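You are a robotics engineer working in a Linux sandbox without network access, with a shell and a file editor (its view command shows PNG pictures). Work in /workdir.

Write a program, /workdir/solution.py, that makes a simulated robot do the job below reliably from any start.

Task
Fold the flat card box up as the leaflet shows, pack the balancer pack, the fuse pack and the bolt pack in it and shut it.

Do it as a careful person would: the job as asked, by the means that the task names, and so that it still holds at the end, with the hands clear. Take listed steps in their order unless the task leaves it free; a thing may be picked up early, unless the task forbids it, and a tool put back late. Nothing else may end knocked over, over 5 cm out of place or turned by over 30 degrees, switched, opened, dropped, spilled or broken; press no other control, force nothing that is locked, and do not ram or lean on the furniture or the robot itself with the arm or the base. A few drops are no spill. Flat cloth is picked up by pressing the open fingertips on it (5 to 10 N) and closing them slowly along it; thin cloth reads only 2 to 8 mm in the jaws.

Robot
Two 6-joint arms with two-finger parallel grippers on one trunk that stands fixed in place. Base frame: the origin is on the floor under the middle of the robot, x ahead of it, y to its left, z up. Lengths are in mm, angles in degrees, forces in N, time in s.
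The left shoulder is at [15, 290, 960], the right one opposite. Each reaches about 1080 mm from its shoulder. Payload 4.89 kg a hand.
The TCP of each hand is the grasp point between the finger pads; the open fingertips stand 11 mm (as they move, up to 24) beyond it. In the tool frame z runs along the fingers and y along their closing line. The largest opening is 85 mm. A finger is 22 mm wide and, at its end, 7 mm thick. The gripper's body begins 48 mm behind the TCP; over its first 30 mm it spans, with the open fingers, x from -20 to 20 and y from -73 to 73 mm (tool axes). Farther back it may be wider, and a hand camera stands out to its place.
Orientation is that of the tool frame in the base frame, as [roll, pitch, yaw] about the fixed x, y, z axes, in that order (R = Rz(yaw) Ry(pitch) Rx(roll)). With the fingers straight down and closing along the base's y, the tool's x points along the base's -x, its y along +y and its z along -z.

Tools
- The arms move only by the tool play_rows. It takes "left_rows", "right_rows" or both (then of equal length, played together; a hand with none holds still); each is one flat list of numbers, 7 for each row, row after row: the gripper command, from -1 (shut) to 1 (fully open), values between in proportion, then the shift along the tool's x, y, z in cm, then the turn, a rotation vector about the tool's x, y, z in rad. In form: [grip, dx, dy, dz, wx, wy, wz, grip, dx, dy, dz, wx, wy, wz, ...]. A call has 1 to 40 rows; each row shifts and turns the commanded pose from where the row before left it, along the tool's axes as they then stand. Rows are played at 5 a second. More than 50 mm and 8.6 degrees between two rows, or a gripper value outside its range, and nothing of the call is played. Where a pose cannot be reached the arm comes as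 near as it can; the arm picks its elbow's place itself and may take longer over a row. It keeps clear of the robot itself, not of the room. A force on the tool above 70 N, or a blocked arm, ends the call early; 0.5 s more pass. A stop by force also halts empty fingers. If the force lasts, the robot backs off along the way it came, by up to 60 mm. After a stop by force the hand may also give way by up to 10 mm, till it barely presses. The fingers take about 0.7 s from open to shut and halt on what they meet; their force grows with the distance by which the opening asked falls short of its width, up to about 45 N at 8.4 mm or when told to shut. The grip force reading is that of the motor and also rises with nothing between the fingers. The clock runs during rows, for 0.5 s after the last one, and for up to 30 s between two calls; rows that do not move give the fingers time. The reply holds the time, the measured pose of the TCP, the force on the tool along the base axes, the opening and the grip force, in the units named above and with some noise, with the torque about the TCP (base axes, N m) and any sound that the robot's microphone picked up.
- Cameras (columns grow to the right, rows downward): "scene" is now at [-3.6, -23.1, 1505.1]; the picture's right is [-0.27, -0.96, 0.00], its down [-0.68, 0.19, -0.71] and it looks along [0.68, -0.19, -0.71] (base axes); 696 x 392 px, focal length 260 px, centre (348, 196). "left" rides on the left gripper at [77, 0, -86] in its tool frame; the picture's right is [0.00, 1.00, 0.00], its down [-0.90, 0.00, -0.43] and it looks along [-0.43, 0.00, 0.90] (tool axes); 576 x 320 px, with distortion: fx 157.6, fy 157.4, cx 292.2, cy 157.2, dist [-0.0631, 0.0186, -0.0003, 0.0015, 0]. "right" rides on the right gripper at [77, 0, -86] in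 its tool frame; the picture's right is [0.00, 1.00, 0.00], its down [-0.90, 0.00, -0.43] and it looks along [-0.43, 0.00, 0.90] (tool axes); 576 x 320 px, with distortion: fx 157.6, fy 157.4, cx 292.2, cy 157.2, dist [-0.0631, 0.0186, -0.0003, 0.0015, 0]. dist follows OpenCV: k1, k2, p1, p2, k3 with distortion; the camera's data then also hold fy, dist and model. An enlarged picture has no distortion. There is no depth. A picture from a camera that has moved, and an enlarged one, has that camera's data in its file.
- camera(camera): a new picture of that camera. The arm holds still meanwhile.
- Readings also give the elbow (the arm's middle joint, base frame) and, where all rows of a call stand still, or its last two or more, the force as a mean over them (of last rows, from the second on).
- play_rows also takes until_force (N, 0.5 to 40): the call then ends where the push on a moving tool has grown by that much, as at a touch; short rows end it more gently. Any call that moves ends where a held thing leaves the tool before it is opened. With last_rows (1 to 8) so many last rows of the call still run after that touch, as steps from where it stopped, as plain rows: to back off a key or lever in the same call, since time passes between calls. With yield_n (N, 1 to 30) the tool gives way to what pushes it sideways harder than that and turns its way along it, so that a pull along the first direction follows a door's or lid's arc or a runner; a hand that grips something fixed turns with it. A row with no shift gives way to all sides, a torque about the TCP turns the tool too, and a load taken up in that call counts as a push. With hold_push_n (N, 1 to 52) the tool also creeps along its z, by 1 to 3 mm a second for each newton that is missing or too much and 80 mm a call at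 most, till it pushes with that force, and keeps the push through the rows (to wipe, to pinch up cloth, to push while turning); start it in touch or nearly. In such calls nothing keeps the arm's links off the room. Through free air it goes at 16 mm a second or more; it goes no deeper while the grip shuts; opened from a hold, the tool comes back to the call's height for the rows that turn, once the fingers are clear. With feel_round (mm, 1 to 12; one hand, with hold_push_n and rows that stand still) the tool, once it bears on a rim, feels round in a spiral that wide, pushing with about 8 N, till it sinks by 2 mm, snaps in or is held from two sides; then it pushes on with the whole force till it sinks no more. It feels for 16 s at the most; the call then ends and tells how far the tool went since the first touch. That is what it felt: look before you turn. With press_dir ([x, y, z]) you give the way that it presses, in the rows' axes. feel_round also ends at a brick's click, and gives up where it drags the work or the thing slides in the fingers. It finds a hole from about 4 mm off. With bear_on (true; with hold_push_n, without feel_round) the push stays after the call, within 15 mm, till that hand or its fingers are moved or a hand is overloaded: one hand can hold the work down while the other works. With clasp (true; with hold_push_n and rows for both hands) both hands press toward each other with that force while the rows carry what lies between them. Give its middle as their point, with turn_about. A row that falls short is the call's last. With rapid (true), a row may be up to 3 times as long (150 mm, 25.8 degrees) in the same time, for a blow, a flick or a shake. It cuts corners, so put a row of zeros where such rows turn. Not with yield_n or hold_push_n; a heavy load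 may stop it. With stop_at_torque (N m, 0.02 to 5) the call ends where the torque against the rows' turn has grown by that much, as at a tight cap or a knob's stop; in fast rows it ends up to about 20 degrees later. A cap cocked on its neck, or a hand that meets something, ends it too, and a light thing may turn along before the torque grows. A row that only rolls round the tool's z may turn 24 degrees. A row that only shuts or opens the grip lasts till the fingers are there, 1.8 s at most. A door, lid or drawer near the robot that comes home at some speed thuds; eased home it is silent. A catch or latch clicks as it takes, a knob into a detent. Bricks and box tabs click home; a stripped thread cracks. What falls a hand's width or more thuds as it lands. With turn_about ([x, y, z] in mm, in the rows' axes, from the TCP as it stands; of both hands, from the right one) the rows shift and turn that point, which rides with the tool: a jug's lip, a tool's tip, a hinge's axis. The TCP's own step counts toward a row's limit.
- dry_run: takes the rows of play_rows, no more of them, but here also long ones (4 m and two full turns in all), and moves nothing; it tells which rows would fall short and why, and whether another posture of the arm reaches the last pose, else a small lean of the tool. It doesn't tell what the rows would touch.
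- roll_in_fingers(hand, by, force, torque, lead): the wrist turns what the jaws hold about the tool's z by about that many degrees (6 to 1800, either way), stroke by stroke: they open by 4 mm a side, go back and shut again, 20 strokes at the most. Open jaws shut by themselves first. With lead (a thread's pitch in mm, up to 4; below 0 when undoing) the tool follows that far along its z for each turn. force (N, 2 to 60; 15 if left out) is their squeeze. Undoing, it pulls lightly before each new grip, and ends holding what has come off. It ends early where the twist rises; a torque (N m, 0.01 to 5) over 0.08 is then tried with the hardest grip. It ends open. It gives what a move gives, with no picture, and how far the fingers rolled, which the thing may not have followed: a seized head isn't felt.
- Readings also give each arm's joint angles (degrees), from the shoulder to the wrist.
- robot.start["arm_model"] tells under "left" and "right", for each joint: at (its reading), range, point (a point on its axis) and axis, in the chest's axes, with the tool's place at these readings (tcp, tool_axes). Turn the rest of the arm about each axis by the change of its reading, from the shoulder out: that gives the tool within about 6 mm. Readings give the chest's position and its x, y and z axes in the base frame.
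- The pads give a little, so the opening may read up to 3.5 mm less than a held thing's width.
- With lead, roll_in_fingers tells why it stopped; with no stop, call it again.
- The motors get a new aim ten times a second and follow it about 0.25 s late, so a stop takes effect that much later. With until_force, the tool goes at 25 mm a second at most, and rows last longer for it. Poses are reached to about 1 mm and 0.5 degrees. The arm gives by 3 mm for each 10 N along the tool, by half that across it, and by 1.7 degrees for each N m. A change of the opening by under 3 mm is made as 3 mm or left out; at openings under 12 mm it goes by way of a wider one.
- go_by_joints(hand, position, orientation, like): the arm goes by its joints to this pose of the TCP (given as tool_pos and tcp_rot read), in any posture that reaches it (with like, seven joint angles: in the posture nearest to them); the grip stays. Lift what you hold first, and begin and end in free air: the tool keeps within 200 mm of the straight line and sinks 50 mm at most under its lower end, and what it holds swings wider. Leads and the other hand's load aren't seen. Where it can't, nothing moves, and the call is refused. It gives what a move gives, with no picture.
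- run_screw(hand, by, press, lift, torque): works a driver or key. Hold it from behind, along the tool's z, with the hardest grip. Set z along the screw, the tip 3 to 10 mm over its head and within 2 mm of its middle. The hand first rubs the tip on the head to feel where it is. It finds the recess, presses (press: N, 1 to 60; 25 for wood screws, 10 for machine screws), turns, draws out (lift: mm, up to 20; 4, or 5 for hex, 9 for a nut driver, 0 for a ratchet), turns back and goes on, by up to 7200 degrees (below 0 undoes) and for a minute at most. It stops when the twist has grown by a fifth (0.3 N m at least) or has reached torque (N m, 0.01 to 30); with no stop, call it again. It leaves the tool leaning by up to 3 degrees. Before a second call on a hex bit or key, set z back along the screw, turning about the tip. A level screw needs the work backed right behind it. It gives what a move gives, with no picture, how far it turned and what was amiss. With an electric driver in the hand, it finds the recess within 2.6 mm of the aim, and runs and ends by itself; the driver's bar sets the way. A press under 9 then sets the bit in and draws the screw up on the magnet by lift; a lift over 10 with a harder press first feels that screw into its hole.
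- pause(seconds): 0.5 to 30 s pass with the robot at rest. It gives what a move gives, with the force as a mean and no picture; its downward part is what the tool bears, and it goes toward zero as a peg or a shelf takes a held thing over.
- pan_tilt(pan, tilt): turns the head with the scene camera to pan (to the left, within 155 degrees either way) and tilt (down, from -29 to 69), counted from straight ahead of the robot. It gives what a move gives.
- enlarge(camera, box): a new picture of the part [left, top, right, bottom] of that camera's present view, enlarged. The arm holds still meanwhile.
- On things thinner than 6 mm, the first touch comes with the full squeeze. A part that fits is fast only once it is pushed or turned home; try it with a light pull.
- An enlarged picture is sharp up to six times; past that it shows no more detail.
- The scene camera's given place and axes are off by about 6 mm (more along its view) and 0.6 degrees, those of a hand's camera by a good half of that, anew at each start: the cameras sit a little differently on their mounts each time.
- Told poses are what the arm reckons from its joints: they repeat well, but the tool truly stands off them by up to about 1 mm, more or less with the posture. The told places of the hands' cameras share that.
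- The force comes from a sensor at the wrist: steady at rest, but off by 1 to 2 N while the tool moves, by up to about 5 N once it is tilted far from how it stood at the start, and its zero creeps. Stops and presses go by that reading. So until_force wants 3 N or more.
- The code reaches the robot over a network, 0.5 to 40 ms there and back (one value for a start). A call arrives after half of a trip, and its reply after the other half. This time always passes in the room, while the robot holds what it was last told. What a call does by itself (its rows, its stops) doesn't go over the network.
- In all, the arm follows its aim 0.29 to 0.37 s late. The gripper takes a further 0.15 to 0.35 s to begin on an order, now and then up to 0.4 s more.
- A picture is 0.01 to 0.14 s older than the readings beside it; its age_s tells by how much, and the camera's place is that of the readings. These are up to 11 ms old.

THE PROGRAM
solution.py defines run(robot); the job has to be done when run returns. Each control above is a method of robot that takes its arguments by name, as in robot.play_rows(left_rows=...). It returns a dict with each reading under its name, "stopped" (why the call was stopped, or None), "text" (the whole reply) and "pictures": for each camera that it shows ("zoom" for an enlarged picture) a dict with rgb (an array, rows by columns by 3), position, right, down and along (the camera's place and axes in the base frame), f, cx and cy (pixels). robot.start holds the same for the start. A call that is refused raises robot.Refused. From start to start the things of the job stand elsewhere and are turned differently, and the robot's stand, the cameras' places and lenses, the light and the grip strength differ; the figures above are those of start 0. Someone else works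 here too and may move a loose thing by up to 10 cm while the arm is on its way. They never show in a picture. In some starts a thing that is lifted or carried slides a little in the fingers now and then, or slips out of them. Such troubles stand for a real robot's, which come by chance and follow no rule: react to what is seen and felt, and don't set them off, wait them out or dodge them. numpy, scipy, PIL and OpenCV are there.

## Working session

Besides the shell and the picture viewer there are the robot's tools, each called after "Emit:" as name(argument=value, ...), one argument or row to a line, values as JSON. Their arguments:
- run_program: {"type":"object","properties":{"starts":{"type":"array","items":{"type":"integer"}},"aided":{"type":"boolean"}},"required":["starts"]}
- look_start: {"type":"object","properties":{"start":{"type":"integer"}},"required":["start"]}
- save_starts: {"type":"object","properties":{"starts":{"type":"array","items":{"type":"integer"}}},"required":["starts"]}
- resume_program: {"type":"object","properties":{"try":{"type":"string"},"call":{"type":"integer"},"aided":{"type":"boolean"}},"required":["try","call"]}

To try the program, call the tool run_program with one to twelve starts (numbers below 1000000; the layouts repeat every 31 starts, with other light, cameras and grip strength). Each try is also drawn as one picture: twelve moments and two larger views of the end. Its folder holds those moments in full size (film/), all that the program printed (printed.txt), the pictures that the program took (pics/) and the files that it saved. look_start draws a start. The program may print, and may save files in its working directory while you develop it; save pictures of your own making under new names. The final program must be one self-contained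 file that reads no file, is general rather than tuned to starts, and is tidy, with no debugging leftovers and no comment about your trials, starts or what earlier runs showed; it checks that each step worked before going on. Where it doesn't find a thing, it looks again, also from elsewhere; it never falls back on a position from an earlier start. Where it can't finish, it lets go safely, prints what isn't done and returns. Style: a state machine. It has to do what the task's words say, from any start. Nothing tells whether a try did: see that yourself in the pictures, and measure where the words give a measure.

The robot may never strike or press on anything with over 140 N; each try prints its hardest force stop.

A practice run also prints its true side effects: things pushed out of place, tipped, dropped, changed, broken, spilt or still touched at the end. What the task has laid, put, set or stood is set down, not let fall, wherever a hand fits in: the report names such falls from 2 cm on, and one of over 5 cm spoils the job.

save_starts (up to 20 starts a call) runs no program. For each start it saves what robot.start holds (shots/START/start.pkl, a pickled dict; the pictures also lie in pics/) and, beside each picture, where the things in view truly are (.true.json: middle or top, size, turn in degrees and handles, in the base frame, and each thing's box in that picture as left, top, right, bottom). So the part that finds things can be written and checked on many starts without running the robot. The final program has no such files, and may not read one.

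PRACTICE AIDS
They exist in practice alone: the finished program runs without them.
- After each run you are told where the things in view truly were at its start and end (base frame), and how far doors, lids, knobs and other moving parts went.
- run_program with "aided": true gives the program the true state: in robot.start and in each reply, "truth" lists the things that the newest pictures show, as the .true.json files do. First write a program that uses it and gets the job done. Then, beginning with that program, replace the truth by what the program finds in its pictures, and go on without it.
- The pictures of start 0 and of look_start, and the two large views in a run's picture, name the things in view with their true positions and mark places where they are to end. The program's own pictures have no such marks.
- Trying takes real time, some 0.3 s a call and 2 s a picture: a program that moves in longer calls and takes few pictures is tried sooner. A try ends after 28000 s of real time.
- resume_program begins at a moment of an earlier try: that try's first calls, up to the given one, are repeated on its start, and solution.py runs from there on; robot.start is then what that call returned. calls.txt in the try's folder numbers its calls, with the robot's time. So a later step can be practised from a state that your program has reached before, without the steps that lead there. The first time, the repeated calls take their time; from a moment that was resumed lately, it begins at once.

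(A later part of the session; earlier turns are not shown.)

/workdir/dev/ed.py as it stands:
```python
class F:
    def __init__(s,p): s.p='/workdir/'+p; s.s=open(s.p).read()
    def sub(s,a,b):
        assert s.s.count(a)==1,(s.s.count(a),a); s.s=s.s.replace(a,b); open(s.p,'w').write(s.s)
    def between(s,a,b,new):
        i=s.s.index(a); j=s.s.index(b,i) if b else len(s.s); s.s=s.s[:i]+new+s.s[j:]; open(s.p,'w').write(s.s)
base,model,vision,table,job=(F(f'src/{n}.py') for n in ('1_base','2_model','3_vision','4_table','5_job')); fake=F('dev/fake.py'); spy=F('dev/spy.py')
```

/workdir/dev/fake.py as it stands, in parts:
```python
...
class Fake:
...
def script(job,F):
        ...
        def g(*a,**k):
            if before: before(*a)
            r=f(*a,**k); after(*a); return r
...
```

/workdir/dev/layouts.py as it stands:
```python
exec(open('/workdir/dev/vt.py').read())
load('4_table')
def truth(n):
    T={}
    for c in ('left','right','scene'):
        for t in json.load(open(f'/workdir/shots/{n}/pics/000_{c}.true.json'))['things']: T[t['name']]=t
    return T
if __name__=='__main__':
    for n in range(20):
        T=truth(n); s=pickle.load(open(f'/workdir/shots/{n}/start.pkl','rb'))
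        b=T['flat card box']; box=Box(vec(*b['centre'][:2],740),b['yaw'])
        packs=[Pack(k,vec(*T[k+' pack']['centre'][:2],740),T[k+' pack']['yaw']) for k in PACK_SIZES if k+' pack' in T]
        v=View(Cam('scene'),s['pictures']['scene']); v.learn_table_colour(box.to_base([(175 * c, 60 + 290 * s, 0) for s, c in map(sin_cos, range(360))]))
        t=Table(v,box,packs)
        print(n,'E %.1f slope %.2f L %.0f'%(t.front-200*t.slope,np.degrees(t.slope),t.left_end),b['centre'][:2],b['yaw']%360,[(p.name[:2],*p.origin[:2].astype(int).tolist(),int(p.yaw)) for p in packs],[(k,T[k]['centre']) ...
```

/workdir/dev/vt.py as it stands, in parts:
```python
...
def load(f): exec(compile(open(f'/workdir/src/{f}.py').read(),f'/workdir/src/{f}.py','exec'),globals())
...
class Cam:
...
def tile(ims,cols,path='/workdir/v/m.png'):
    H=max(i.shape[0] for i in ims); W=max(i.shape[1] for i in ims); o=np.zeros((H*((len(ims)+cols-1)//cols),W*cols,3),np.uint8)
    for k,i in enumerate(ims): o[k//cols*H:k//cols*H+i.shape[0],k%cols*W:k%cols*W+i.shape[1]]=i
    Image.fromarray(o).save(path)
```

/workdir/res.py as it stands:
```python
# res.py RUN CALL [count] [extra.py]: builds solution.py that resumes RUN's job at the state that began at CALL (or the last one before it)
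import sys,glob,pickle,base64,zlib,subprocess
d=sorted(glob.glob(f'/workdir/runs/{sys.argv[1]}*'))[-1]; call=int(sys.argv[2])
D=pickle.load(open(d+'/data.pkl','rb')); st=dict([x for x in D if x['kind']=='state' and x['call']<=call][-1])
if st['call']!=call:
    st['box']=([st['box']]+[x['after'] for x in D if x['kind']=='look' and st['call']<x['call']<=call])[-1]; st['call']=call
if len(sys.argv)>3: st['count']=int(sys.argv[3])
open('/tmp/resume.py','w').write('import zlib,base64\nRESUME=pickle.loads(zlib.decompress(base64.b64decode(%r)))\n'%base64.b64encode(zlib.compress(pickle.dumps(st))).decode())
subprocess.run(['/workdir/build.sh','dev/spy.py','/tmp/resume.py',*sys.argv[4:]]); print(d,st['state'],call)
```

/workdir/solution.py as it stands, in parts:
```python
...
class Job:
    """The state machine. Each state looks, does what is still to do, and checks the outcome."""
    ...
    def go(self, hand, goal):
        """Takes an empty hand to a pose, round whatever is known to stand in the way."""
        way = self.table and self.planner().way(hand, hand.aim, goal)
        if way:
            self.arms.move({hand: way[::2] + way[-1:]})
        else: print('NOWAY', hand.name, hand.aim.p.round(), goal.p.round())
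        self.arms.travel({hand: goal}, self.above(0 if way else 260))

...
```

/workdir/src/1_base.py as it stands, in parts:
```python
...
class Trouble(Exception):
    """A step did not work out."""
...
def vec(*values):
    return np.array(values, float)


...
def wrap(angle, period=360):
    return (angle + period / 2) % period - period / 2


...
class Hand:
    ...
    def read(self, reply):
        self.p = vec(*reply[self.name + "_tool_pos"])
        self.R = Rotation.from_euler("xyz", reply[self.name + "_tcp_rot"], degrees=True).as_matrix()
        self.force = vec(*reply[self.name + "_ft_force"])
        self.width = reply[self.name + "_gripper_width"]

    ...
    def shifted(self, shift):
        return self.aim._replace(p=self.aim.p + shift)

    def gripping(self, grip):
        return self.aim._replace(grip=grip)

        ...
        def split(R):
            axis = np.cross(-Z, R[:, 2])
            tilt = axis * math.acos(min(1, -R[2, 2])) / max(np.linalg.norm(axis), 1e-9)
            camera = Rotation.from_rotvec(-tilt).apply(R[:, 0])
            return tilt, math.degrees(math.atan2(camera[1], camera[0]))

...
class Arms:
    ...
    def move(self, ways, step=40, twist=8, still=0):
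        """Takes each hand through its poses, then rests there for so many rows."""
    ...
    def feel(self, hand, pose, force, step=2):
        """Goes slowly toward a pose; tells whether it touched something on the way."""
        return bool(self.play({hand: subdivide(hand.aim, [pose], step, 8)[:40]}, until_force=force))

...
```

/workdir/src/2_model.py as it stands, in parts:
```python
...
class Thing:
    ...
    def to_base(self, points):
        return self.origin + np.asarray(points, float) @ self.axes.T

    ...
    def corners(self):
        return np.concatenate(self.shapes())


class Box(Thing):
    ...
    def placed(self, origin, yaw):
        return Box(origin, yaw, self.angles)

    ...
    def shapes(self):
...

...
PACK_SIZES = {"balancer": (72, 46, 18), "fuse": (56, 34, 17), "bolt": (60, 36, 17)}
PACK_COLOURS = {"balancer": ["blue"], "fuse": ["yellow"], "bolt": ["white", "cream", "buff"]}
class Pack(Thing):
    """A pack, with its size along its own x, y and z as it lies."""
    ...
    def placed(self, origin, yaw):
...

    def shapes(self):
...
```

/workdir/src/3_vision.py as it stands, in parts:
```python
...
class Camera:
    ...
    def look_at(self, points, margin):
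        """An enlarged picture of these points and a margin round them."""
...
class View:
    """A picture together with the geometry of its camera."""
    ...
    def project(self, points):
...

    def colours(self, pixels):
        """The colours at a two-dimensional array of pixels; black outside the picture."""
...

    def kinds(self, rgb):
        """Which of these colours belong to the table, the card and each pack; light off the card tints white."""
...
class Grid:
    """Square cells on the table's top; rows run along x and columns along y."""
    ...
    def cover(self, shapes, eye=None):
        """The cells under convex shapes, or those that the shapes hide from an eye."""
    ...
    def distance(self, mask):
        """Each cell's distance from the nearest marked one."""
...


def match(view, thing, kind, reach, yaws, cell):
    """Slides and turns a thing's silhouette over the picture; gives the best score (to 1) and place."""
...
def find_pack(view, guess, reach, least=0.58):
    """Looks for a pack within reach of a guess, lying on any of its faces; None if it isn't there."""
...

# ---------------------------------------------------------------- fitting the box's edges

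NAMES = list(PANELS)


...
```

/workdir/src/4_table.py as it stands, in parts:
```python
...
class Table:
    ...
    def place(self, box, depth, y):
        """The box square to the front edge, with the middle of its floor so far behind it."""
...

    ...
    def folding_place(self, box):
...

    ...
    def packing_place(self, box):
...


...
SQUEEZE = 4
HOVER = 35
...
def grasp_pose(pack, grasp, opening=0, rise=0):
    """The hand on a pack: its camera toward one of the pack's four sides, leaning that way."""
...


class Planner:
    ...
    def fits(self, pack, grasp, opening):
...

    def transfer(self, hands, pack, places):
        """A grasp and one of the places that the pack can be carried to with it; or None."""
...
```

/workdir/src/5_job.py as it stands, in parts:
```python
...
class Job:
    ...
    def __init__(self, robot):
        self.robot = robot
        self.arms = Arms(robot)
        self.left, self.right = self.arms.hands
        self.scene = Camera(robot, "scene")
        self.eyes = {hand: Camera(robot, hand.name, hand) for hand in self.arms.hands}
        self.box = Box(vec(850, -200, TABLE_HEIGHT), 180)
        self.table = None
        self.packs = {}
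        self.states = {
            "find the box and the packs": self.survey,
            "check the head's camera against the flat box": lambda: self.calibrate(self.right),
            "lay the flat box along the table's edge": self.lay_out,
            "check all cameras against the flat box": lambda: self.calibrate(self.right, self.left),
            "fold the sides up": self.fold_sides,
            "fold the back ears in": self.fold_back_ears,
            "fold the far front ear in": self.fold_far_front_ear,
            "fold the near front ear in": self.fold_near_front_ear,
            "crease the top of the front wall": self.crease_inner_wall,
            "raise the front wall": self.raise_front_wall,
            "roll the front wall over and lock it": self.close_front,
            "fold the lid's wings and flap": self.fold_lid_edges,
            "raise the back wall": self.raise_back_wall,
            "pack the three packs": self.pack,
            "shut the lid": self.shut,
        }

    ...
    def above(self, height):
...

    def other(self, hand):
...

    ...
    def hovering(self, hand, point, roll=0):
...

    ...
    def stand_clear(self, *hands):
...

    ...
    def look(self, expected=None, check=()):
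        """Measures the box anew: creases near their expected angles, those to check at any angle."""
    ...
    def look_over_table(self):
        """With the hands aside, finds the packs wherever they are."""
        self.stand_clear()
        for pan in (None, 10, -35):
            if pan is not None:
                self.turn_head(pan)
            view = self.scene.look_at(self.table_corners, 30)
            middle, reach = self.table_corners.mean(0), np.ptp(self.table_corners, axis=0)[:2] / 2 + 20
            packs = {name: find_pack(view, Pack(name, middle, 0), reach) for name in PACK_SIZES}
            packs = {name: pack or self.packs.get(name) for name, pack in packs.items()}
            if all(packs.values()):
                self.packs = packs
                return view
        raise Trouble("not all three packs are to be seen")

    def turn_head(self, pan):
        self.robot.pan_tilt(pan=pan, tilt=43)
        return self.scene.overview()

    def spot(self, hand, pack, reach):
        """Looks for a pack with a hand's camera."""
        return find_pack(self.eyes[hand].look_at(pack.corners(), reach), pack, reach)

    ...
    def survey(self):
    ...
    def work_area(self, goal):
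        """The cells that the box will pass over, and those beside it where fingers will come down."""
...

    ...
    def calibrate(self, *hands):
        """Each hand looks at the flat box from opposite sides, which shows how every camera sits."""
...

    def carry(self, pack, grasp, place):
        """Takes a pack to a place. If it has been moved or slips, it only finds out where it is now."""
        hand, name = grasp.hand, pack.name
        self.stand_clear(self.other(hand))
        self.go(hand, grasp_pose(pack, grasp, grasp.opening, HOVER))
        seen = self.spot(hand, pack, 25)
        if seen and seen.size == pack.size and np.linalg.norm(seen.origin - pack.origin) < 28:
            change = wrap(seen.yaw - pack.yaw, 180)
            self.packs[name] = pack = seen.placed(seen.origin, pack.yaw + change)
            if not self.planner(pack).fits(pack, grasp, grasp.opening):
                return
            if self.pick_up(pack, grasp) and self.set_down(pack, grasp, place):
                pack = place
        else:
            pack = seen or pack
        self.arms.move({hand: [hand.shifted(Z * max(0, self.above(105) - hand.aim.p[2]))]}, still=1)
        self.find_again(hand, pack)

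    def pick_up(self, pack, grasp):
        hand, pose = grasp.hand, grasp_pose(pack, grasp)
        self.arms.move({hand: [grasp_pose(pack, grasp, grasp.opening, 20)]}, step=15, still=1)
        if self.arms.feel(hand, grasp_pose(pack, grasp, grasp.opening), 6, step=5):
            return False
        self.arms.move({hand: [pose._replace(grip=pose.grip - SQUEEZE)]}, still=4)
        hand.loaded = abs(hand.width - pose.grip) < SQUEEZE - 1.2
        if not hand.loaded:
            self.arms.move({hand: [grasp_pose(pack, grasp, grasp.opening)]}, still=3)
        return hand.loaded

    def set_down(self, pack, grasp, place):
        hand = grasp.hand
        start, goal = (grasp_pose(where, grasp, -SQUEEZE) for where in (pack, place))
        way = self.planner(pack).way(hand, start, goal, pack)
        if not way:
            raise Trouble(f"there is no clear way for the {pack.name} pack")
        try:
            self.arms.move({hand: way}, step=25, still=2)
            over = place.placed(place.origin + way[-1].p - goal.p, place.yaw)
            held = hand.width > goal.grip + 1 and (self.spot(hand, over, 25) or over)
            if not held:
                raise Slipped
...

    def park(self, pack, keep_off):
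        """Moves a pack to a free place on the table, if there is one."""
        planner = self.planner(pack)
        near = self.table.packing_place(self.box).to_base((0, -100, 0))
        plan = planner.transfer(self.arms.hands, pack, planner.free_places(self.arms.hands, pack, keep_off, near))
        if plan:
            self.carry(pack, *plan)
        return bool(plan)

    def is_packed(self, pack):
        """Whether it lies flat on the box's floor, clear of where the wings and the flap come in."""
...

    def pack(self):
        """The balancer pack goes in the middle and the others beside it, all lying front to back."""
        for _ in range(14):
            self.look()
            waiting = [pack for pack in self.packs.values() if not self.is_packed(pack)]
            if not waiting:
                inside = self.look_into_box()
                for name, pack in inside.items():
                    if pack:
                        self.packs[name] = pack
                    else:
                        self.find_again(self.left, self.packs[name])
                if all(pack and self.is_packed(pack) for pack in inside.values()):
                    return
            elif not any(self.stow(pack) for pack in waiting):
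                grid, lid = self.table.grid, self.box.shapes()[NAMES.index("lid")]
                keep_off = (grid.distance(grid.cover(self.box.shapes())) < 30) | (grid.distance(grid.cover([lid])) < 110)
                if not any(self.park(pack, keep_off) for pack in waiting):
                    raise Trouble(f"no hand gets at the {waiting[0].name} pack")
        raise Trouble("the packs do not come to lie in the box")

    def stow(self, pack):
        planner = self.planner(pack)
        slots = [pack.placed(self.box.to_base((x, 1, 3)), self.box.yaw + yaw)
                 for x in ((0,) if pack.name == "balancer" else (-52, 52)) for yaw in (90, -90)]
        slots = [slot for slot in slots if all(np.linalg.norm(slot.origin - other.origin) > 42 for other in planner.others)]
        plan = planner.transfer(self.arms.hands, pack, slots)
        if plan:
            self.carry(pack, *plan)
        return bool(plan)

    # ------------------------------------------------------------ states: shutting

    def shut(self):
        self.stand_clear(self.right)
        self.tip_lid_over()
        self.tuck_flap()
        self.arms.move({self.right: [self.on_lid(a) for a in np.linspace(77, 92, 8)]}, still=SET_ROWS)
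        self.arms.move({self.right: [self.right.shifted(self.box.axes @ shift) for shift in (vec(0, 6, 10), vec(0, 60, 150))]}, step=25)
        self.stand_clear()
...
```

```bash
cd /workdir && cat > /tmp/e.py <<'EOF'
exec(open('/workdir/dev/ed.py').read())
job.sub("""        self.packs = {}
""","""        self.packs, self.stowed = {}, set()
""")
job.sub("""            middle, reach = self.table_corners.mean(0), np.ptp(self.table_corners, axis=0)[:2] / 2 + 20
            packs = {name: find_pack(view, Pack(name, middle, 0), reach) for name in PACK_SIZES}
            packs = {name: pack or self.packs.get(name) for name, pack in packs.items()}
""","""            packs = {name: self.find_on_table(view, name) or self.packs.get(name) for name in PACK_SIZES}
""")
job.sub("""    def turn_head(self, pan):
""","""    def find_on_table(self, view, name):
        \"\"\"Paper looks much like the white pack, so that one has to match more closely.\"\"\"
        middle, reach = self.table_corners.mean(0), np.ptp(self.table_corners, axis=0)[:2] / 2 + 20
        return find_pack(view, Pack(name, middle, 0), reach, 0.75 if name == "bolt" else 0.58)

    def turn_head(self, pan):
""")
job.between("    def carry(self, pack, grasp, place):","    def park(self, pack, keep_off):",'''    def carry(self, pack, grasp, place):
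        """Takes a pack to a place and tells whether it was set down there. In any case it looks where it is now."""
        hand, name, arrived = grasp.hand, pack.name, False
        self.stand_clear(self.other(hand))
        self.go(hand, grasp_pose(pack, grasp, grasp.opening, HOVER))
        seen = self.spot(hand, pack, 25)
        if seen and seen.size == pack.size and np.linalg.norm(seen.origin - pack.origin) < 28:
            self.packs[name] = pack = seen.placed(seen.origin, pack.yaw + wrap(seen.yaw - pack.yaw, 180))
            planner = self.planner(pack)
            way = planner.way(hand, *(grasp_pose(where, grasp, -SQUEEZE) for where in (pack, place)), pack)
            try:
                if way and planner.fits(pack, grasp, grasp.opening) and self.pick_up(pack, grasp):
                    arrived = self.set_down(pack, grasp, way, place)
            except Slipped:
                hand.loaded = False
                pack = pack.placed(vec(*hand.p[:2], self.above(0)), pack.yaw)
        self.arms.move({hand: [hand.shifted(Z * max(0, self.above(105) - hand.aim.p[2]))]}, still=1)
        self.find_again(hand, place if arrived else pack)
        return arrived

    def pick_up(self, pack, grasp):
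        hand, pose = grasp.hand, grasp_pose(pack, grasp)
        self.arms.move({hand: [grasp_pose(pack, grasp, grasp.opening, 20)]}, step=15, still=1)
        if self.arms.feel(hand, grasp_pose(pack, grasp, grasp.opening), 6, step=5):
            return False
        self.arms.move({hand: [pose._replace(grip=pose.grip - SQUEEZE)]}, still=4)
        hand.loaded = abs(hand.width - pose.grip) < SQUEEZE - 1.2
        if not hand.loaded:
            self.arms.move({hand: [grasp_pose(pack, grasp, grasp.opening)]}, still=3)
        return hand.loaded

    def set_down(self, pack, grasp, way, place):
        """Lowers the pack till it touches. If that is too soon, something lies there, and it goes back."""
        hand, goal = grasp.hand, grasp_pose(place, grasp, -SQUEEZE)
        start = hand.aim
        self.arms.move({hand: way}, step=25, still=2)
        if hand.width < goal.grip + 1:
            raise Slipped
        held = place.placed(place.origin + hand.p - goal.p, place.yaw)
        view = self.eyes[hand].look_at(held.corners(), 25)
        score, seen = max((match(view, held, colour, 20, [held.yaw], 1) for colour in PACK_COLOURS[pack.name]),
                          key=lambda found: found[0])
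        along_pads = np.cross(goal.R[:, 1], Z)
        goal = goal._replace(p=goal.p - along_pads * (along_pads @ (seen.origin - held.origin)) * (score > 0.5))
        self.arms.move({hand: [goal._replace(p=vec(*goal.p[:2], hand.p[2])), goal._replace(p=goal.p + Z * 26)]}, step=20)
        self.arms.feel(hand, goal._replace(p=goal.p - Z * 4), 4, step=3)
        arrived = hand.p[2] < goal.p[2] + 11
        if not arrived:
            self.arms.move({hand: way[::-1] + [start._replace(p=start.p + Z * 15)]}, step=25)
            self.arms.feel(hand, start._replace(p=start.p - Z * 4), 4, step=3)
        hand.loaded = False
        self.arms.move({hand: [hand.gripping(goal.grip + SQUEEZE + 6)]}, still=3)
        return arrived

    def find_again(self, hand, pack):
        """Finds a pack: where it should be, else anywhere on the table, in the box or close behind it."""
        name = pack.name
        found = self.spot(hand, pack, 40)
        if not found:
            self.stand_clear()
            found = self.find_on_table(self.scene.look_at(self.table_corners, 30), name) or self.look_into_box()[name]
        for hand, y in ((self.left, -60), (self.right, 200)):
            if not found:
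                self.stand_clear(self.other(hand))
                self.go(hand, self.hovering(hand, (-140, y, 190)))
                found = self.spot(hand, Pack(name, self.box.to_base((-150, y, 0)), 0), 140)
        if not found:
            raise Trouble(f"the {name} pack is not to be seen")
        self.packs[name] = found

    def look_into_box(self):
        self.stand_clear(self.right)
        self.go(self.left, self.hovering(self.left, (-20, -10, 110)))
        view = self.eyes[self.left].look_at(self.box.shapes()[0], 15)
        return {name: find_pack(view, Pack(name, self.box.to_base(Z * 3), 0), 80) for name in PACK_SIZES}

''')
job.between("    def pack(self):","    # ------------------------------------------------------------ states: shutting",'''    def pack(self):
        """The balancer pack goes in the middle and the others beside it, all lying front to back."""
        for _ in range(14):
            self.stand_clear()
            self.look()
            waiting = [pack for name, pack in self.packs.items() if not (name in self.stowed and self.is_packed(pack))]
            waiting.sort(key=lambda pack: np.linalg.norm(pack.origin - self.box.origin) > 90)
            if not waiting:
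                inside = self.look_into_box()
                for name, pack in inside.items():
                    if pack:
                        self.packs[name] = pack
                    else:
                        self.find_again(self.left, self.packs[name])
                if all(map(self.is_packed, self.packs.values())):
                    return
            else:
                grid, lid = self.table.grid, self.box.shapes()[NAMES.index("lid")]
                keep_off = (grid.distance(grid.cover(self.box.shapes())) < 30) | (grid.distance(grid.cover([lid])) < 110)
                if not any(self.stow(pack) or self.park(pack, keep_off) for pack in waiting):
                    raise Trouble(f"no hand gets at the {waiting[0].name} pack")
        raise Trouble("the packs do not come to lie in the box")

    def stow(self, pack):
        """Moves a pack to its slot, if a hand can. One that lies well in the box may stay if none can."""
        planner = self.planner(pack)
        slots = [pack.placed(self.box.to_base((x, 1, 3)), self.box.yaw + yaw)
                 for x in ((0,) if pack.name == "balancer" else (-52, 52)) for yaw in (90, -90)]
        slots = [slot for slot in slots if all(np.linalg.norm(slot.origin - other.origin) > 42 for other in planner.others)]
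        plan = planner.transfer(self.arms.hands, pack, slots)
        self.stowed.discard(pack.name)
        if self.carry(pack, *plan) if plan else self.is_packed(pack):
            self.stowed.add(pack.name)
        return bool(plan) or pack.name in self.stowed

''')
EOF
python3 /tmp/e.py; cat > /tmp/l.py <<'EOF'
exec(open('/workdir/dev/layouts.py').read().split("if __name__")[0])
EL={0:(560,100),1:(660,50),2:(560,100),3:(660,0),4:(610,100),5:(660,100),6:(660,50),7:(560,100),8:(710,0),9:(610,100),10:(660,100),11:(660,50),12:(610,50),13:(660,0),14:(560,50),15:(610,0),16:(610,100),17:(610,50),18:(610,100),19:(660,100)}
for n in range(20):
    T=truth(n); E,L=EL[n]; print(n,E,L,*['%s %d,%d/%d'%(k[:3],T[k]['centre'][0]-E,T[k]['centre'][1]-L,T[k]['yaw']%360) for k in ('flat card box','balancer pack','fuse pack','bolt pack')])
EOF
python3 /tmp/l.py; python3 res.py 054 229
```

```text
0 560 100 fla 192,-397/147 bal 329,-106/141 fus 374,-194/327 bol 157,-108/142
1 660 50 fla 160,-352/153 bal 359,-161/92 fus 218,-126/11 bol 155,-61/355
2 560 100 fla 155,-357/201 bal 79,-71/202 fus 201,-62/116 bol 354,-230/293
3 660 0 fla 143,-397/168 bal 370,-114/178 fus 235,-150/321 bol 111,-126/300
4 610 100 fla 142,-404/176 bal 350,-114/12 fus 86,-124/307 bol 235,-75/260
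5 660 100 fla 183,-373/185 bal 242,-120/205 fus 94,-91/64 bol 189,-38/203
6 660 50 fla 207,-404/185 bal 64,-201/58 fus 304,-143/147 bol 119,-61/188
7 560 100 fla 204,-414/171 bal 142,-85/181 fus 44,-67/105 bol 239,-101/109
8 710 0 fla 164,-387/156 bal 193,-93/82 fus 92,-168/193 bol 87,-70/141
9 610 100 fla 131,-373/183 bal 394,-84/147 fus 365,-187/353 bol 176,-34/317
10 660 100 fla 160,-382/189 bal 284,-80/87 fus 178,-96/135 bol 302,-180/29
11 660 50 fla 169,-407/169 bal 299,-81/13 fus 88,-100/293 bol 79,-169/178
12 610 50 fla 150,-278/182 bal 330,-64/29 fus 225,-36/254 bol 348,-181/30
13 660 0 fla 176,-356/192 bal 305,-103/28 fus 197,-70/191 bol 90,-41/247
14 560 50 fla 165,-350/193 bal 72,-81/302 fus 428,-204/34 bol 184,-99/352
15 610 0 fla 172,-412/168 bal 378,-58/340 fus 272,-154/109 bol 173,-159/55
16 610 100 fla 175,-360/156 bal 398,-223/345 fus 223,-95/74 bol 69,-53/332
17 610 50 fla 205,-359/179 bal 172,-67/268 fus 257,-78/287 bol 406,-127/96
18 610 100 fla 224,-410/173 bal 364,-129/315 fus 209,-43/113 bol 127,-73/65
19 660 100 fla 167,-324/145 bal 170,-28/274 fus 70,-101/255 bol 310,-120/278
1710 solution.py
/workdir/runs/054_start9 raise the back wall 229
```

Emit:
resume_program(
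  try="054_start9",
  call=229,
  aided=true,
)

```text
start 9: the program ran to its end; ended at 730 s after 101 calls; force stops 0; side effects: none; picture: runs/055_start9/film.png
truly, at the start (base frame, mm): flat card box middle [741.0, -273.0, 741.0], turned -177.0 degrees; balancer pack middle [1004.0, 16.0, 749.0], turned 147.0 degrees; flat card box inside top [741.0, -275.0, 743.0], turned -177.0 degrees; fuse pack middle [975.0, -87.0, 748.0], turned -7.0 degrees; bolt pack middle [786.0, 66.0, 748.0], turned -43.0 degrees; flat card box right lid wing middle [646.0, -481.0, 741.0], turned to 0.0 degrees (shut 90.0, open 0.0); flat card box right back ear middle [628.0, -380.0, 741.0], turned to 0.0 degrees (shut 90.0, open 0.0); flat card box lid middle [753.0, -471.0, 741.0], turned to -0.0 degrees (shut 90.0, open 0.0); flat card box back wall middle [747.0, -375.0, 741.0], turned to -0.0 degrees (shut 90.0, open 0.0); flat card box lid flap middle [759.0, -563.0, 741.0], turned to 0.0 degrees (shut 90.0, open 0.0); flat card box right side middle [622.0, -280.0, 741.0], turned to -0.0 degrees (shut 90.0, open 0.0); flat card box left lid wing middle [861.0, -468.0, 741.0], turned to 0.0 degrees (shut 90.0, open 0.0); flat card box left back ear middle [866.0, -366.0, 741.0], turned to 0.0 degrees (shut 90.0, open 0.0); flat card box left side middle [860.0, -266.0, 741.0], turned to -0.0 degrees (shut 90.0, open 0.0); flat card box right front ear middle [616.0, -181.0, 741.0], turned to -0.0 degrees (shut 90.0, open 0.0); flat card box front wall middle [735.0, -172.0, 741.0], turned to -0.0 degrees (shut 90.0, open 0.0)
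truly, at the end (base frame, mm): flat card box middle [717.0, -161.0, 741.0], turned 180.0 degrees; balancer pack middle [717.0, -163.0, 752.0], turned 90.0 degrees; fuse pack middle [670.0, -163.0, 751.0], turned -89.0 degrees; folded red t-shirt middle [840.0, 253.0, 771.0], turned -89.0 degrees; folded red t-shirt middle [844.0, 246.0, 750.0], turned -91.0 degrees
truly, parts that move: flat card box right lid wing turns from 90 (shut) to 0 (open) degrees: 0 at the start, 0 to 168.3 on the way, 98.4 at the end; flat card box right back ear turns from 90 (shut) to 0 (open) degrees: 0 at the start, 0 to 97.9 on the way, 93.5 at the end; flat card box lid turns from 90 (shut) to 0 (open) degrees: -0 at the start, -0.5 to 92.4 on the way, 92.4 at the end; flat card box back wall turns from 90 (shut) to 0 (open) degrees: -0 at the start, -0.1 to 90.7 on the way, 88.2 at the end; flat card box lid flap turns from 90 (shut) to 0 (open) degrees: 0 at the start, 0 to 108 on the way, 87.4 at the end; flat card box right side turns from 90 (shut) to 0 (open) degrees: -0 at the start, -0 to 89.5 on the way, 89.5 at the end; flat card box left lid wing turns from 90 (shut) to 0 (open) degrees: 0 at the start, 0 to 157.2 on the way, 91.8 at the end; flat card box left back ear turns from 90 (shut) to 0 (open) degrees: 0 at the start, 0 to 95.8 on the way, 93.3 at the end
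The box is folded, packed and shut.
```

```bash
cd /workdir && cat runs/055_start9/log.txt | cut -c1-170; grep -n "tip_lid\|tuck\|shut" runs/055_start9/moves.txt | cut -d: -f2- | cut -c1-150
```

```text
232 == raise the back wall  t=0
232 == pack the three packs  t=0
238   look [ 716.2 -166.6] 180.2 err [-0.8 -0.6] 0.2 s0.98
238   carry balancer [1002.    18.   740.4] 150  err [-2.   2.   0.4] 3 left (0, 34, 24) -> [ 716.2 -167.6  743.4] 90
241   spot left balancer [1001.    15.   740.4] 147  err [-3.  -1.   0.4] 0
251   spot left balancer [ 715.2 -168.6  743.4] 92  err [-1.8 -1.6  0.4] 2
254   look [ 716.4 -166.6] 180.2 err [-0.6 -0.6] 0.2 s0.98
254   carry fuse [977.  -85.  740.4] 176  err [2.  2.  0.9] 3 right (0, 25, 24) -> [751.1 -16.5 740.4] 176
257   spot right fuse [975.  -87.  740.4] 172  err [0.  0.  0.9] -2
267   spot right fuse [750.1 -16.5 740.4] -2  err [-1.9 -0.5  0.9] 2
270   look [ 716.3 -166.6] 180.2 err [-0.7 -0.6] 0.2 s0.98
270   carry fuse [750.1 -16.5 740.4] -2  err [-1.9 -0.5  0.9] 2 left (3, 0, 24) -> [ 664.4 -167.8  743.4] 270
273   spot left fuse [751.1 -15.5 740.4] 174  err [-0.9  0.5  0.9] -2
283   spot left fuse [ 670.4 -168.8  743.4] 90  err [-0.6 -0.8  0.9] -1
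286   look [ 716.3 -166.7] 180.2 err [-0.7 -0.7] 0.2 s0.98
286   carry bolt [783.   67.  740.4] 138  err [-3.   1.   0.9] 2 right (1, 0, 24) -> [ 768.3 -167.5  743.4] 90
289   spot right bolt [785.   66.  740.4] 136  err [-1.   0.   0.9] -1
299   spot right bolt [ 770.3 -167.5  743.4] 90  err [1.3 0.5 0.9] -1
302   look [ 716.3 -166.6] 180.2 err [-0.7 -0.6] 0.2 s0.98
305   inside ['balancer [ 717.3 -167.6  743.4] 92  err [ 0.3 -0.6  0.4] 2', None, 'bolt [ 769.3 -169.6  743.4] 91  err [ 0.3 -1.6  0.9] 0']
306   spot left NONE, guess fuse [ 670.4 -168.8  743.4] 90  err [-0.6 -0.8  0.9] -1
309 == shut the lid  t=670
311   look [ 716.3 -166.7] 180.1 err [-0.7 -0.7] 0.1 s0.98 wt 98(84)
319   look [ 715.3 -165.6] 180.2 err [-1.7 -0.6] 0.2 s0.93 bw 92(91) lid 60(61) flap 54(55) wt 98(84)
330   look [ 715.4 -164.9] 180.2 err [-1.6 -3.9] 0.2 s0.97 bw 92 lid 89 flap 82
330 == end t=730 cpu=4
310 tip_lid_over/hold/travel L* [716 -80 849] w0.0 F[ 1 -4 -1] R [ 401 -541 1000] w66.3 F[0 0 0]  
312 tip_lid_over/hold/press_on L* [716 -80 816] w0.0 F[ 1 -4 -1] R [ 401 -541 1000] w66.3 F[0 0 0]  
314 shut/tip_lid_over/travel L [716 -80 814] w0.0 F[-4 -4 34] R* [ 547 -396  805] w0.0 F[ 2 -3  0]  
315 shut/tip_lid_over L [717 -80 814] w0.0 F[-5 -4 35] R* [ 716 -218  833] w85.2 F[ 2 -3  0]  
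316 shut/tip_lid_over/lift L* [716 -81 820] w0.0 F[ 1 -4 -1] R [ 716 -218  833] w85.2 F[ 1 -2  0]  
317 shut/tip_lid_over L* [716   4 829] w0.0 F[ 1 -4 -1] R* [ 716 -218  833] w85.2 F[ 1 -2  1]  
318 shut/tip_lid_over L [716   4 830] w0.0 F[ 1 -4 -1] R* [ 717 -214  816] w85.2 F[ 2 -3  1]  
320 shut/tuck_flap/travel L* [715 -26 849] w0.0 F[0 0 0] R [ 717 -214  816] w85.2 F[ 2 -2  1]  
321 shut/tuck_flap L* [715 -92 824] w0.0 F[2 2 0] R* [ 716 -213  816] w85.5 F[ 1 -3  2]  
322 shut/tuck_flap L* [715 -92 823] w0.0 F[ 1  2 -1] R* [ 715 -206  810] w86.4 F[ 1 -2  4]  
323 shut/tuck_flap L* [714 -13 873] w0.0 F[1 0 0] R* [ 715 -206  809] w86.1 F[ 1 -3  2]  
324 shut L [714 -13 873] w0.0 F[ 1 -1  0] R* [ 715 -200  800] w85.5 F[ 0 -2  2]  
325 shut L [714 -13 873] w0.0 F[1 0 0] R* [ 715 -259  950] w85.2 F[0 0 0]  
326 shut/stand_clear/go L* [ 480  300 1000] w0.0 F[0 0 0] R [ 715 -259  950] w85.2 F[0 0 0]  
328 shut/stand_clear/go L [ 480  300 1000] w0.0 F[1 1 0] R* [ 399 -539 1001] w85.2 F[1 0 0]  
```

View /workdir/runs/055_start9/film.png

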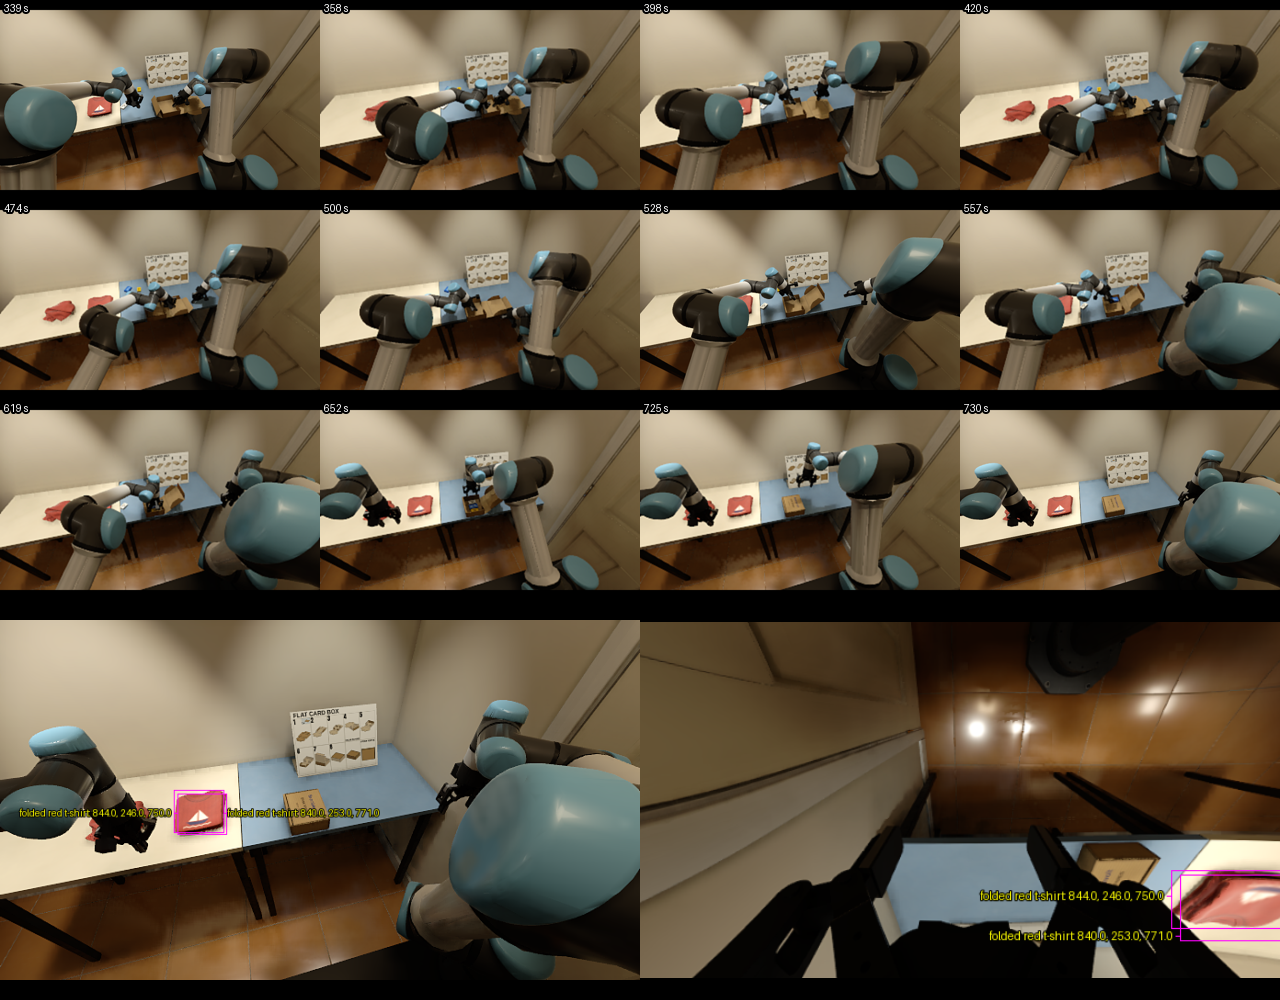

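```bash
cd /workdir && python3 dev/t4.py 055_start9 | head -9; cat > /tmp/p.py <<'EOF'
exec(open('/workdir/dev/vt.py').read())
x=[x for x in pickle.load(open('/workdir/runs/055_start9/data.pkl','rb')) if x['kind']=='spot'][-1]
c=Cam('left'); c.error=x['error']; c.table_warmth=x['warmth']; v=View(c,x['pic']); k=v.kinds(v.rgb)
tile([x['pic']['rgb'],np.stack([k['yellow'],k['buff'],k['blue']],-1).astype(np.uint8)*255],2)
EOF
python3 /tmp/p.py
```

```text
241 balancer [0.88] (array([-3., -1.]), 0, 18)
251 balancer [0.8, 0.4, 0.5] (array([-1.8, -1.6]), 2, 18)
257 fuse [0.85] (array([0., 0.]), -2, 17)
267 fuse [0.87] (array([-1.9, -0.5]), 2, 17)
273 fuse [0.86] (array([-0.9,  0.5]), -2, 17)
283 fuse [0.82, 0.72, 0.58] (array([-0.6, -0.8]), -1, 17)
289 bolt [0.53, 0.61, 0.61, 0.52, 0.61, 0.61, 0.39, 0.46, 0.46] (array([-1.,  0.]), -1, 17)
299 bolt [0.34, 0.63, 0.82] (array([1.3, 0.5]), -1, 17)
306 fuse [-0.07, 0.1, 0.11] None
```

View /workdir/v/m.png

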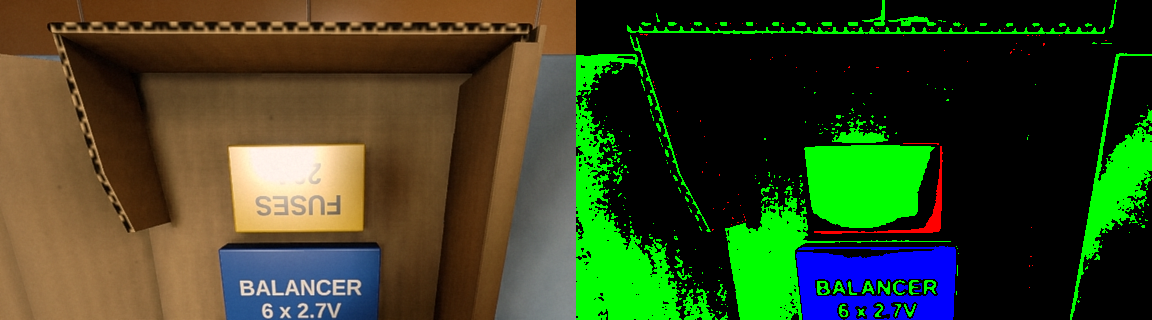

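```bash
cd /workdir && cat > /tmp/e.py <<'EOF'
exec(open('/workdir/dev/ed.py').read())
vision.sub('''

# ---------------------------------------------------------------- fitting the box's edges
''','''

def match_rim(view, pack, reach, yaws):
    """Like match, but by the four edges of a pack's top, which show from close by even under glare."""
    (length, width, height), best = pack.size, (-1, pack)
    offsets = Grid(-vec(length, width) / 2 - reach, vec(length, width) / 2 + reach + 1, height, 1).points
    for yaw in yaws:
        turned = pack.placed(pack.origin, yaw)
        tone = np.log(view.colours(view.project(turned.to_base(offsets))) + 12)
        ends, sides = (np.tanh(np.linalg.norm(slope, axis=2) / 0.12) for slope in np.gradient(tone, axis=(0, 1)))
        ends = cv2.blur(ends, (width - 1, 1))[:, width // 2:-width // 2]
        sides = cv2.blur(sides, (1, length - 1))[length // 2:-length // 2]
        edges = np.array([ends[:-length], ends[length:], sides[:, :-width], sides[:, width:]])
        _, score, _, (column, row) = cv2.minMaxLoc((edges.min(0) + edges.mean(0)) / 2)
        if score > best[0]:
            best = score, pack.placed(turned.to_base((row - reach, column - reach, 0)), yaw)
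    return best


def find_close(view, guess, reach):
    score, pack = match_rim(view, Pack(guess.name, guess.origin, 0), reach, range(0, 180, 2))
    return pack if score > 0.75 else find_pack(view, guess, reach)


# ---------------------------------------------------------------- fitting the box's edges
''')
EOF
python3 /tmp/e.py; cat > dev/t6.py <<'EOF'
exec(open('/workdir/dev/vt.py').read())
for run in sys.argv[1:]:
  for x in pickle.load(open(f'/workdir/runs/{run}/data.pkl','rb')):
    if x['kind']!='spot': continue
    c=Cam('left'); c.error=x['error']; c.table_warmth=x['warmth']; v=View(c,x['pic']); n=x['guess'][0]; t=x['T'].get(n+' pack'); t0=time.time()
    s,p=match_rim(v,Pack(*x['guess'][:3]),x['reach'],range(0,180,2)); t1=time.time()-t0
    print(x['call'],n,round(s,2),t and ((p.origin-t['centre'])[:2].round(1),round(wrap(p.yaw-t['yaw'],180))),'others',[round(match_rim(v,Pack(k,*x['guess'][1:3]),x['reach'],range(0,180,2))[0],2) for k in PACK_SIZES if k!=n],round(t1,1))
EOF
python3 dev/t6.py 043_start9 055_start9
```

```text
261 balancer 0.98 (array([-2.7, -1.1]), 1) others [0.67, 0.6] 0.1
266 balancer 0.94 (array([-1.4, -2.8]), 2) others [0.66, 0.65] 0.1
271 balancer 1.0 (array([-1.6,  1.2]), 0) others [0.68, 0.6] 0.1
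275 bolt 0.99 (array([-0.8, -1. ]), 1) others [0.55, 0.52] 0.1
280 bolt 0.95 (array([-0.6,  1.4]), 0) others [0.81, 0.73] 0.1
285 bolt 1.0 (array([-0.6,  1.4]), 0) others [0.81, 0.69] 0.1
292 fuse 1.0 (array([-0.3,  0.3]), -1) others [0.48, 0.73] 0.1
297 fuse 0.8 (array([-2.8,  0.7]), 0) others [0.73, 0.68] 0.1
302 fuse 1.0 (array([-0.9, -0.5]), 2) others [0.66, 0.85] 0.1
314 fuse 1.0 (array([-0.9, -0.6]), 0) others [0.58, 0.67] 0.1
319 fuse 0.97 (array([-1.4, -1.2]), 1) others [0.77, 0.75] 0.1
324 fuse 0.77 (array([-2.8, 11.1]), 89) others [0.73, 1.0] 0.1
241 balancer 0.98 (array([-2.7, -1.1]), 1) others [0.7, 0.6] 0.1
251 balancer 1.0 (array([-1.8,  0.4]), 0) others [0.67, 0.6] 0.2
257 fuse 1.0 (array([-0.3,  0.3]), -1) others [0.48, 0.72] 0.1
267 fuse 0.99 (array([-0.9, -0.5]), 0) others [0.54, 0.84] 0.1
273 fuse 1.0 (array([-0.9, -0.6]), 0) others [0.58, 0.72] 0.1
283 fuse 1.0 (array([-1.6, -0.6]), 1) others [0.69, 0.74] 0.1
289 bolt 0.94 (array([-0.8, -1. ]), 1) others [0.62, 0.7] 0.1
299 bolt 0.99 (array([-1.7,  0.5]), 1) others [0.87, 0.69] 0.1
306 fuse 1.0 (array([-1.6, -0.8]), 1) others [0.65, 0.67] 0.1
```

```bash
cd /workdir && cat > /tmp/e.py <<'EOF'
exec(open('/workdir/dev/ed.py').read())
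vision.sub("score > 0.75 else find_pack","score > 0.91 else find_pack")
job.sub("return find_pack(self.eyes[hand].look_at(pack.corners(), reach), pack, reach)","return find_close(self.eyes[hand].look_at(pack.corners(), reach), pack, reach)")
job.sub("{name: find_pack(view, Pack(name, self.box.to_base(Z * 3), 0), 80)","{name: find_close(view, Pack(name, self.box.to_base(Z * 3), 0), 70)")
job.between("        view = self.eyes[hand].look_at(held.corners(), 25)","        along_pads","""        score, seen = match_rim(self.eyes[hand].look_at(held.corners(), 25), held, 18, [held.yaw])
""")
job.sub("(score > 0.5))","(score > 0.85))")
EOF
python3 /tmp/e.py; cat fk.sh; nproc; ./fk.sh "0 1 2 3 4 5 6 7 8 9" "10 11 12 13 14 15 16 17 18 19" 200 | grep -v "^   [a-z_]*[/ ].* : " 
```

```text
#!/bin/bash
# fk.sh "a b c" "d e f": fake runs in two processes
cd /workdir; export OMP_NUM_THREADS=1 OPENBLAS_NUM_THREADS=1
timeout 560 python3 -u dev/fake.py $1 > /tmp/a.txt 2>&1 & timeout 560 python3 -u dev/fake.py $2 > /tmp/b.txt 2>&1; wait
cat /tmp/a.txt /tmp/b.txt | grep -v '^Not done\|^The box is' | awk '/^===/ || !seen[$0]++' | cut -c1-${3:-420}
2
=== start 0 (560, 100)
   621 s, cpu 21 s; ba:l8 fu:r8 bo:l0
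   fold_lid_edges : right wall 5
=== start 1 (660, 50)
   663 s, cpu 26 s; fu:r8 ba:r25 ba:r0 fu:r8 bo:l0
=== start 2 (560, 100)
   654 s, cpu 21 s; ba:l0 fu:l0 bo:r0 bo:l0
   fold_lid_edges : right wall 4
=== start 3 (660, 0)
   647 s, cpu 24 s; fu:r0 bo:r8 ba:r34 fu:r8 bo:r8
=== start 4 (610, 100)
   660 s, cpu 20 s; fu:l0 ba:r25 fu:l0 fu:l0 bo:l0
   fold_lid_edges : right wall 6
=== start 5 (660, 100)
   666 s, cpu 24 s; ba:r8 fu:l0 ba:l8 fu:l0 bo:l15
   fold_lid_edges : right wall 1
=== start 6 (660, 50)
Could not pack the three packs: no hand gets at the bolt pack
   588 s, cpu 371 s; ba:l0 bo:r0 ba:l8 fu:r15
=== start 7 (560, 100)
   630 s, cpu 22 s; ba:l0 fu:l0 bo:l0
   fold_lid_edges : right wall 2
=== start 8 (710, 0)
=== start 10 (660, 100)
   673 s, cpu 22 s; ba:l15 ba:l0 fu:l0 bo:r15 bo:r0
=== start 11 (660, 50)
   710 s, cpu 28 s; fu:l0 bo:l0 ba:r15 ba:r25 fu:l0 fu:l0 bo:r0 bo:r0
=== start 12 (610, 50)
   664 s, cpu 21 s; ba:r15 fu:l0 fu:l0 bo:r8 bo:r0
=== start 13 (660, 0)
   578 s, cpu 311 s; fu:r0 bo:r0 ba:r15 fu:r0
=== start 14 (560, 50)
   639 s, cpu 25 s; ba:l0 fu:r15 fu:r0 bo:l0
=== start 15 (610, 0)
   658 s, cpu 25 s; bo:r0 ba:l34 ba:r34 fu:r0 bo:l0
=== start 16 (610, 100)
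   634 s, cpu 24 s; ba:r25 fu:l0 bo:l0
=== start 17 (610, 50)
   657 s, cpu 26 s; ba:l0 fu:r0 bo:r25 bo:r34 bo:r0
=== start 18 (610, 100)
Could not lay the flat box along the table's edge: the box is not to be seen in the shape that it should have
   114 s, cpu 4 s; 
=== start 19 (660, 100)
   640 s, cpu 28 s; fu:l0 ba:l0 fu:l0 bo:r25
```

```bash
cd /workdir && for n in 6 8 13 18; do echo "-- $n"; grep -v "spot\|heard" /tmp/f0/log.txt >/dev/null; done; cat > dev/lo.py <<'EOF'
# lo.py STARTS: top view of the planner's picture at the start of lay_out
import sys; args=sys.argv[1:]; sys.argv=['x','99']
exec(open('/workdir/dev/fake.py').read().split("if __name__=='__main__'")[0])
ims=[]
for n in map(int,args):
    F=Fake(n); job=Job(F); script(job,F); job.survey(); job.calibrate(job.right); t=job.table; g=t.grid
    goal=t.folding_place(job.box); need=job.work_area(goal); im=np.full((*g.shape,3),60,np.uint8)
    im[t.room>25]=(90,140,90); im[need]=(150,110,110); im[t.heights>0]=(200,60,60)
    im=cv2.resize(im,None,fx=2,fy=2,interpolation=0)
    def dr(S,c): 
        for s in S: cv2.polylines(im,[cv2.convexHull(((s[:,1::-1]-g.low[::-1])/2).astype(np.int32))],True,c,1)
    dr(job.box.shapes(),(0,0,0)); dr(goal.shapes(),(255,255,255)); dr(t.packing_place(job.box).shapes()[:1],(0,255,255))
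    for p,c in zip(job.packs.values(),((0,0,255),(255,255,0),(255,255,255))): dr(p.shapes(),c)
    E,L=EL[n]; a=((vec(E-110,L-880)-g.low)/2).astype(int).clip(0); ims.append(im[a[0]:a[0]+300,a[1]:a[1]+560][::-1,::-1])
tile(ims,2)
EOF
python3 dev/lo.py 6 8 13 3
```

```text
-- 6
-- 8
-- 13
-- 18
```

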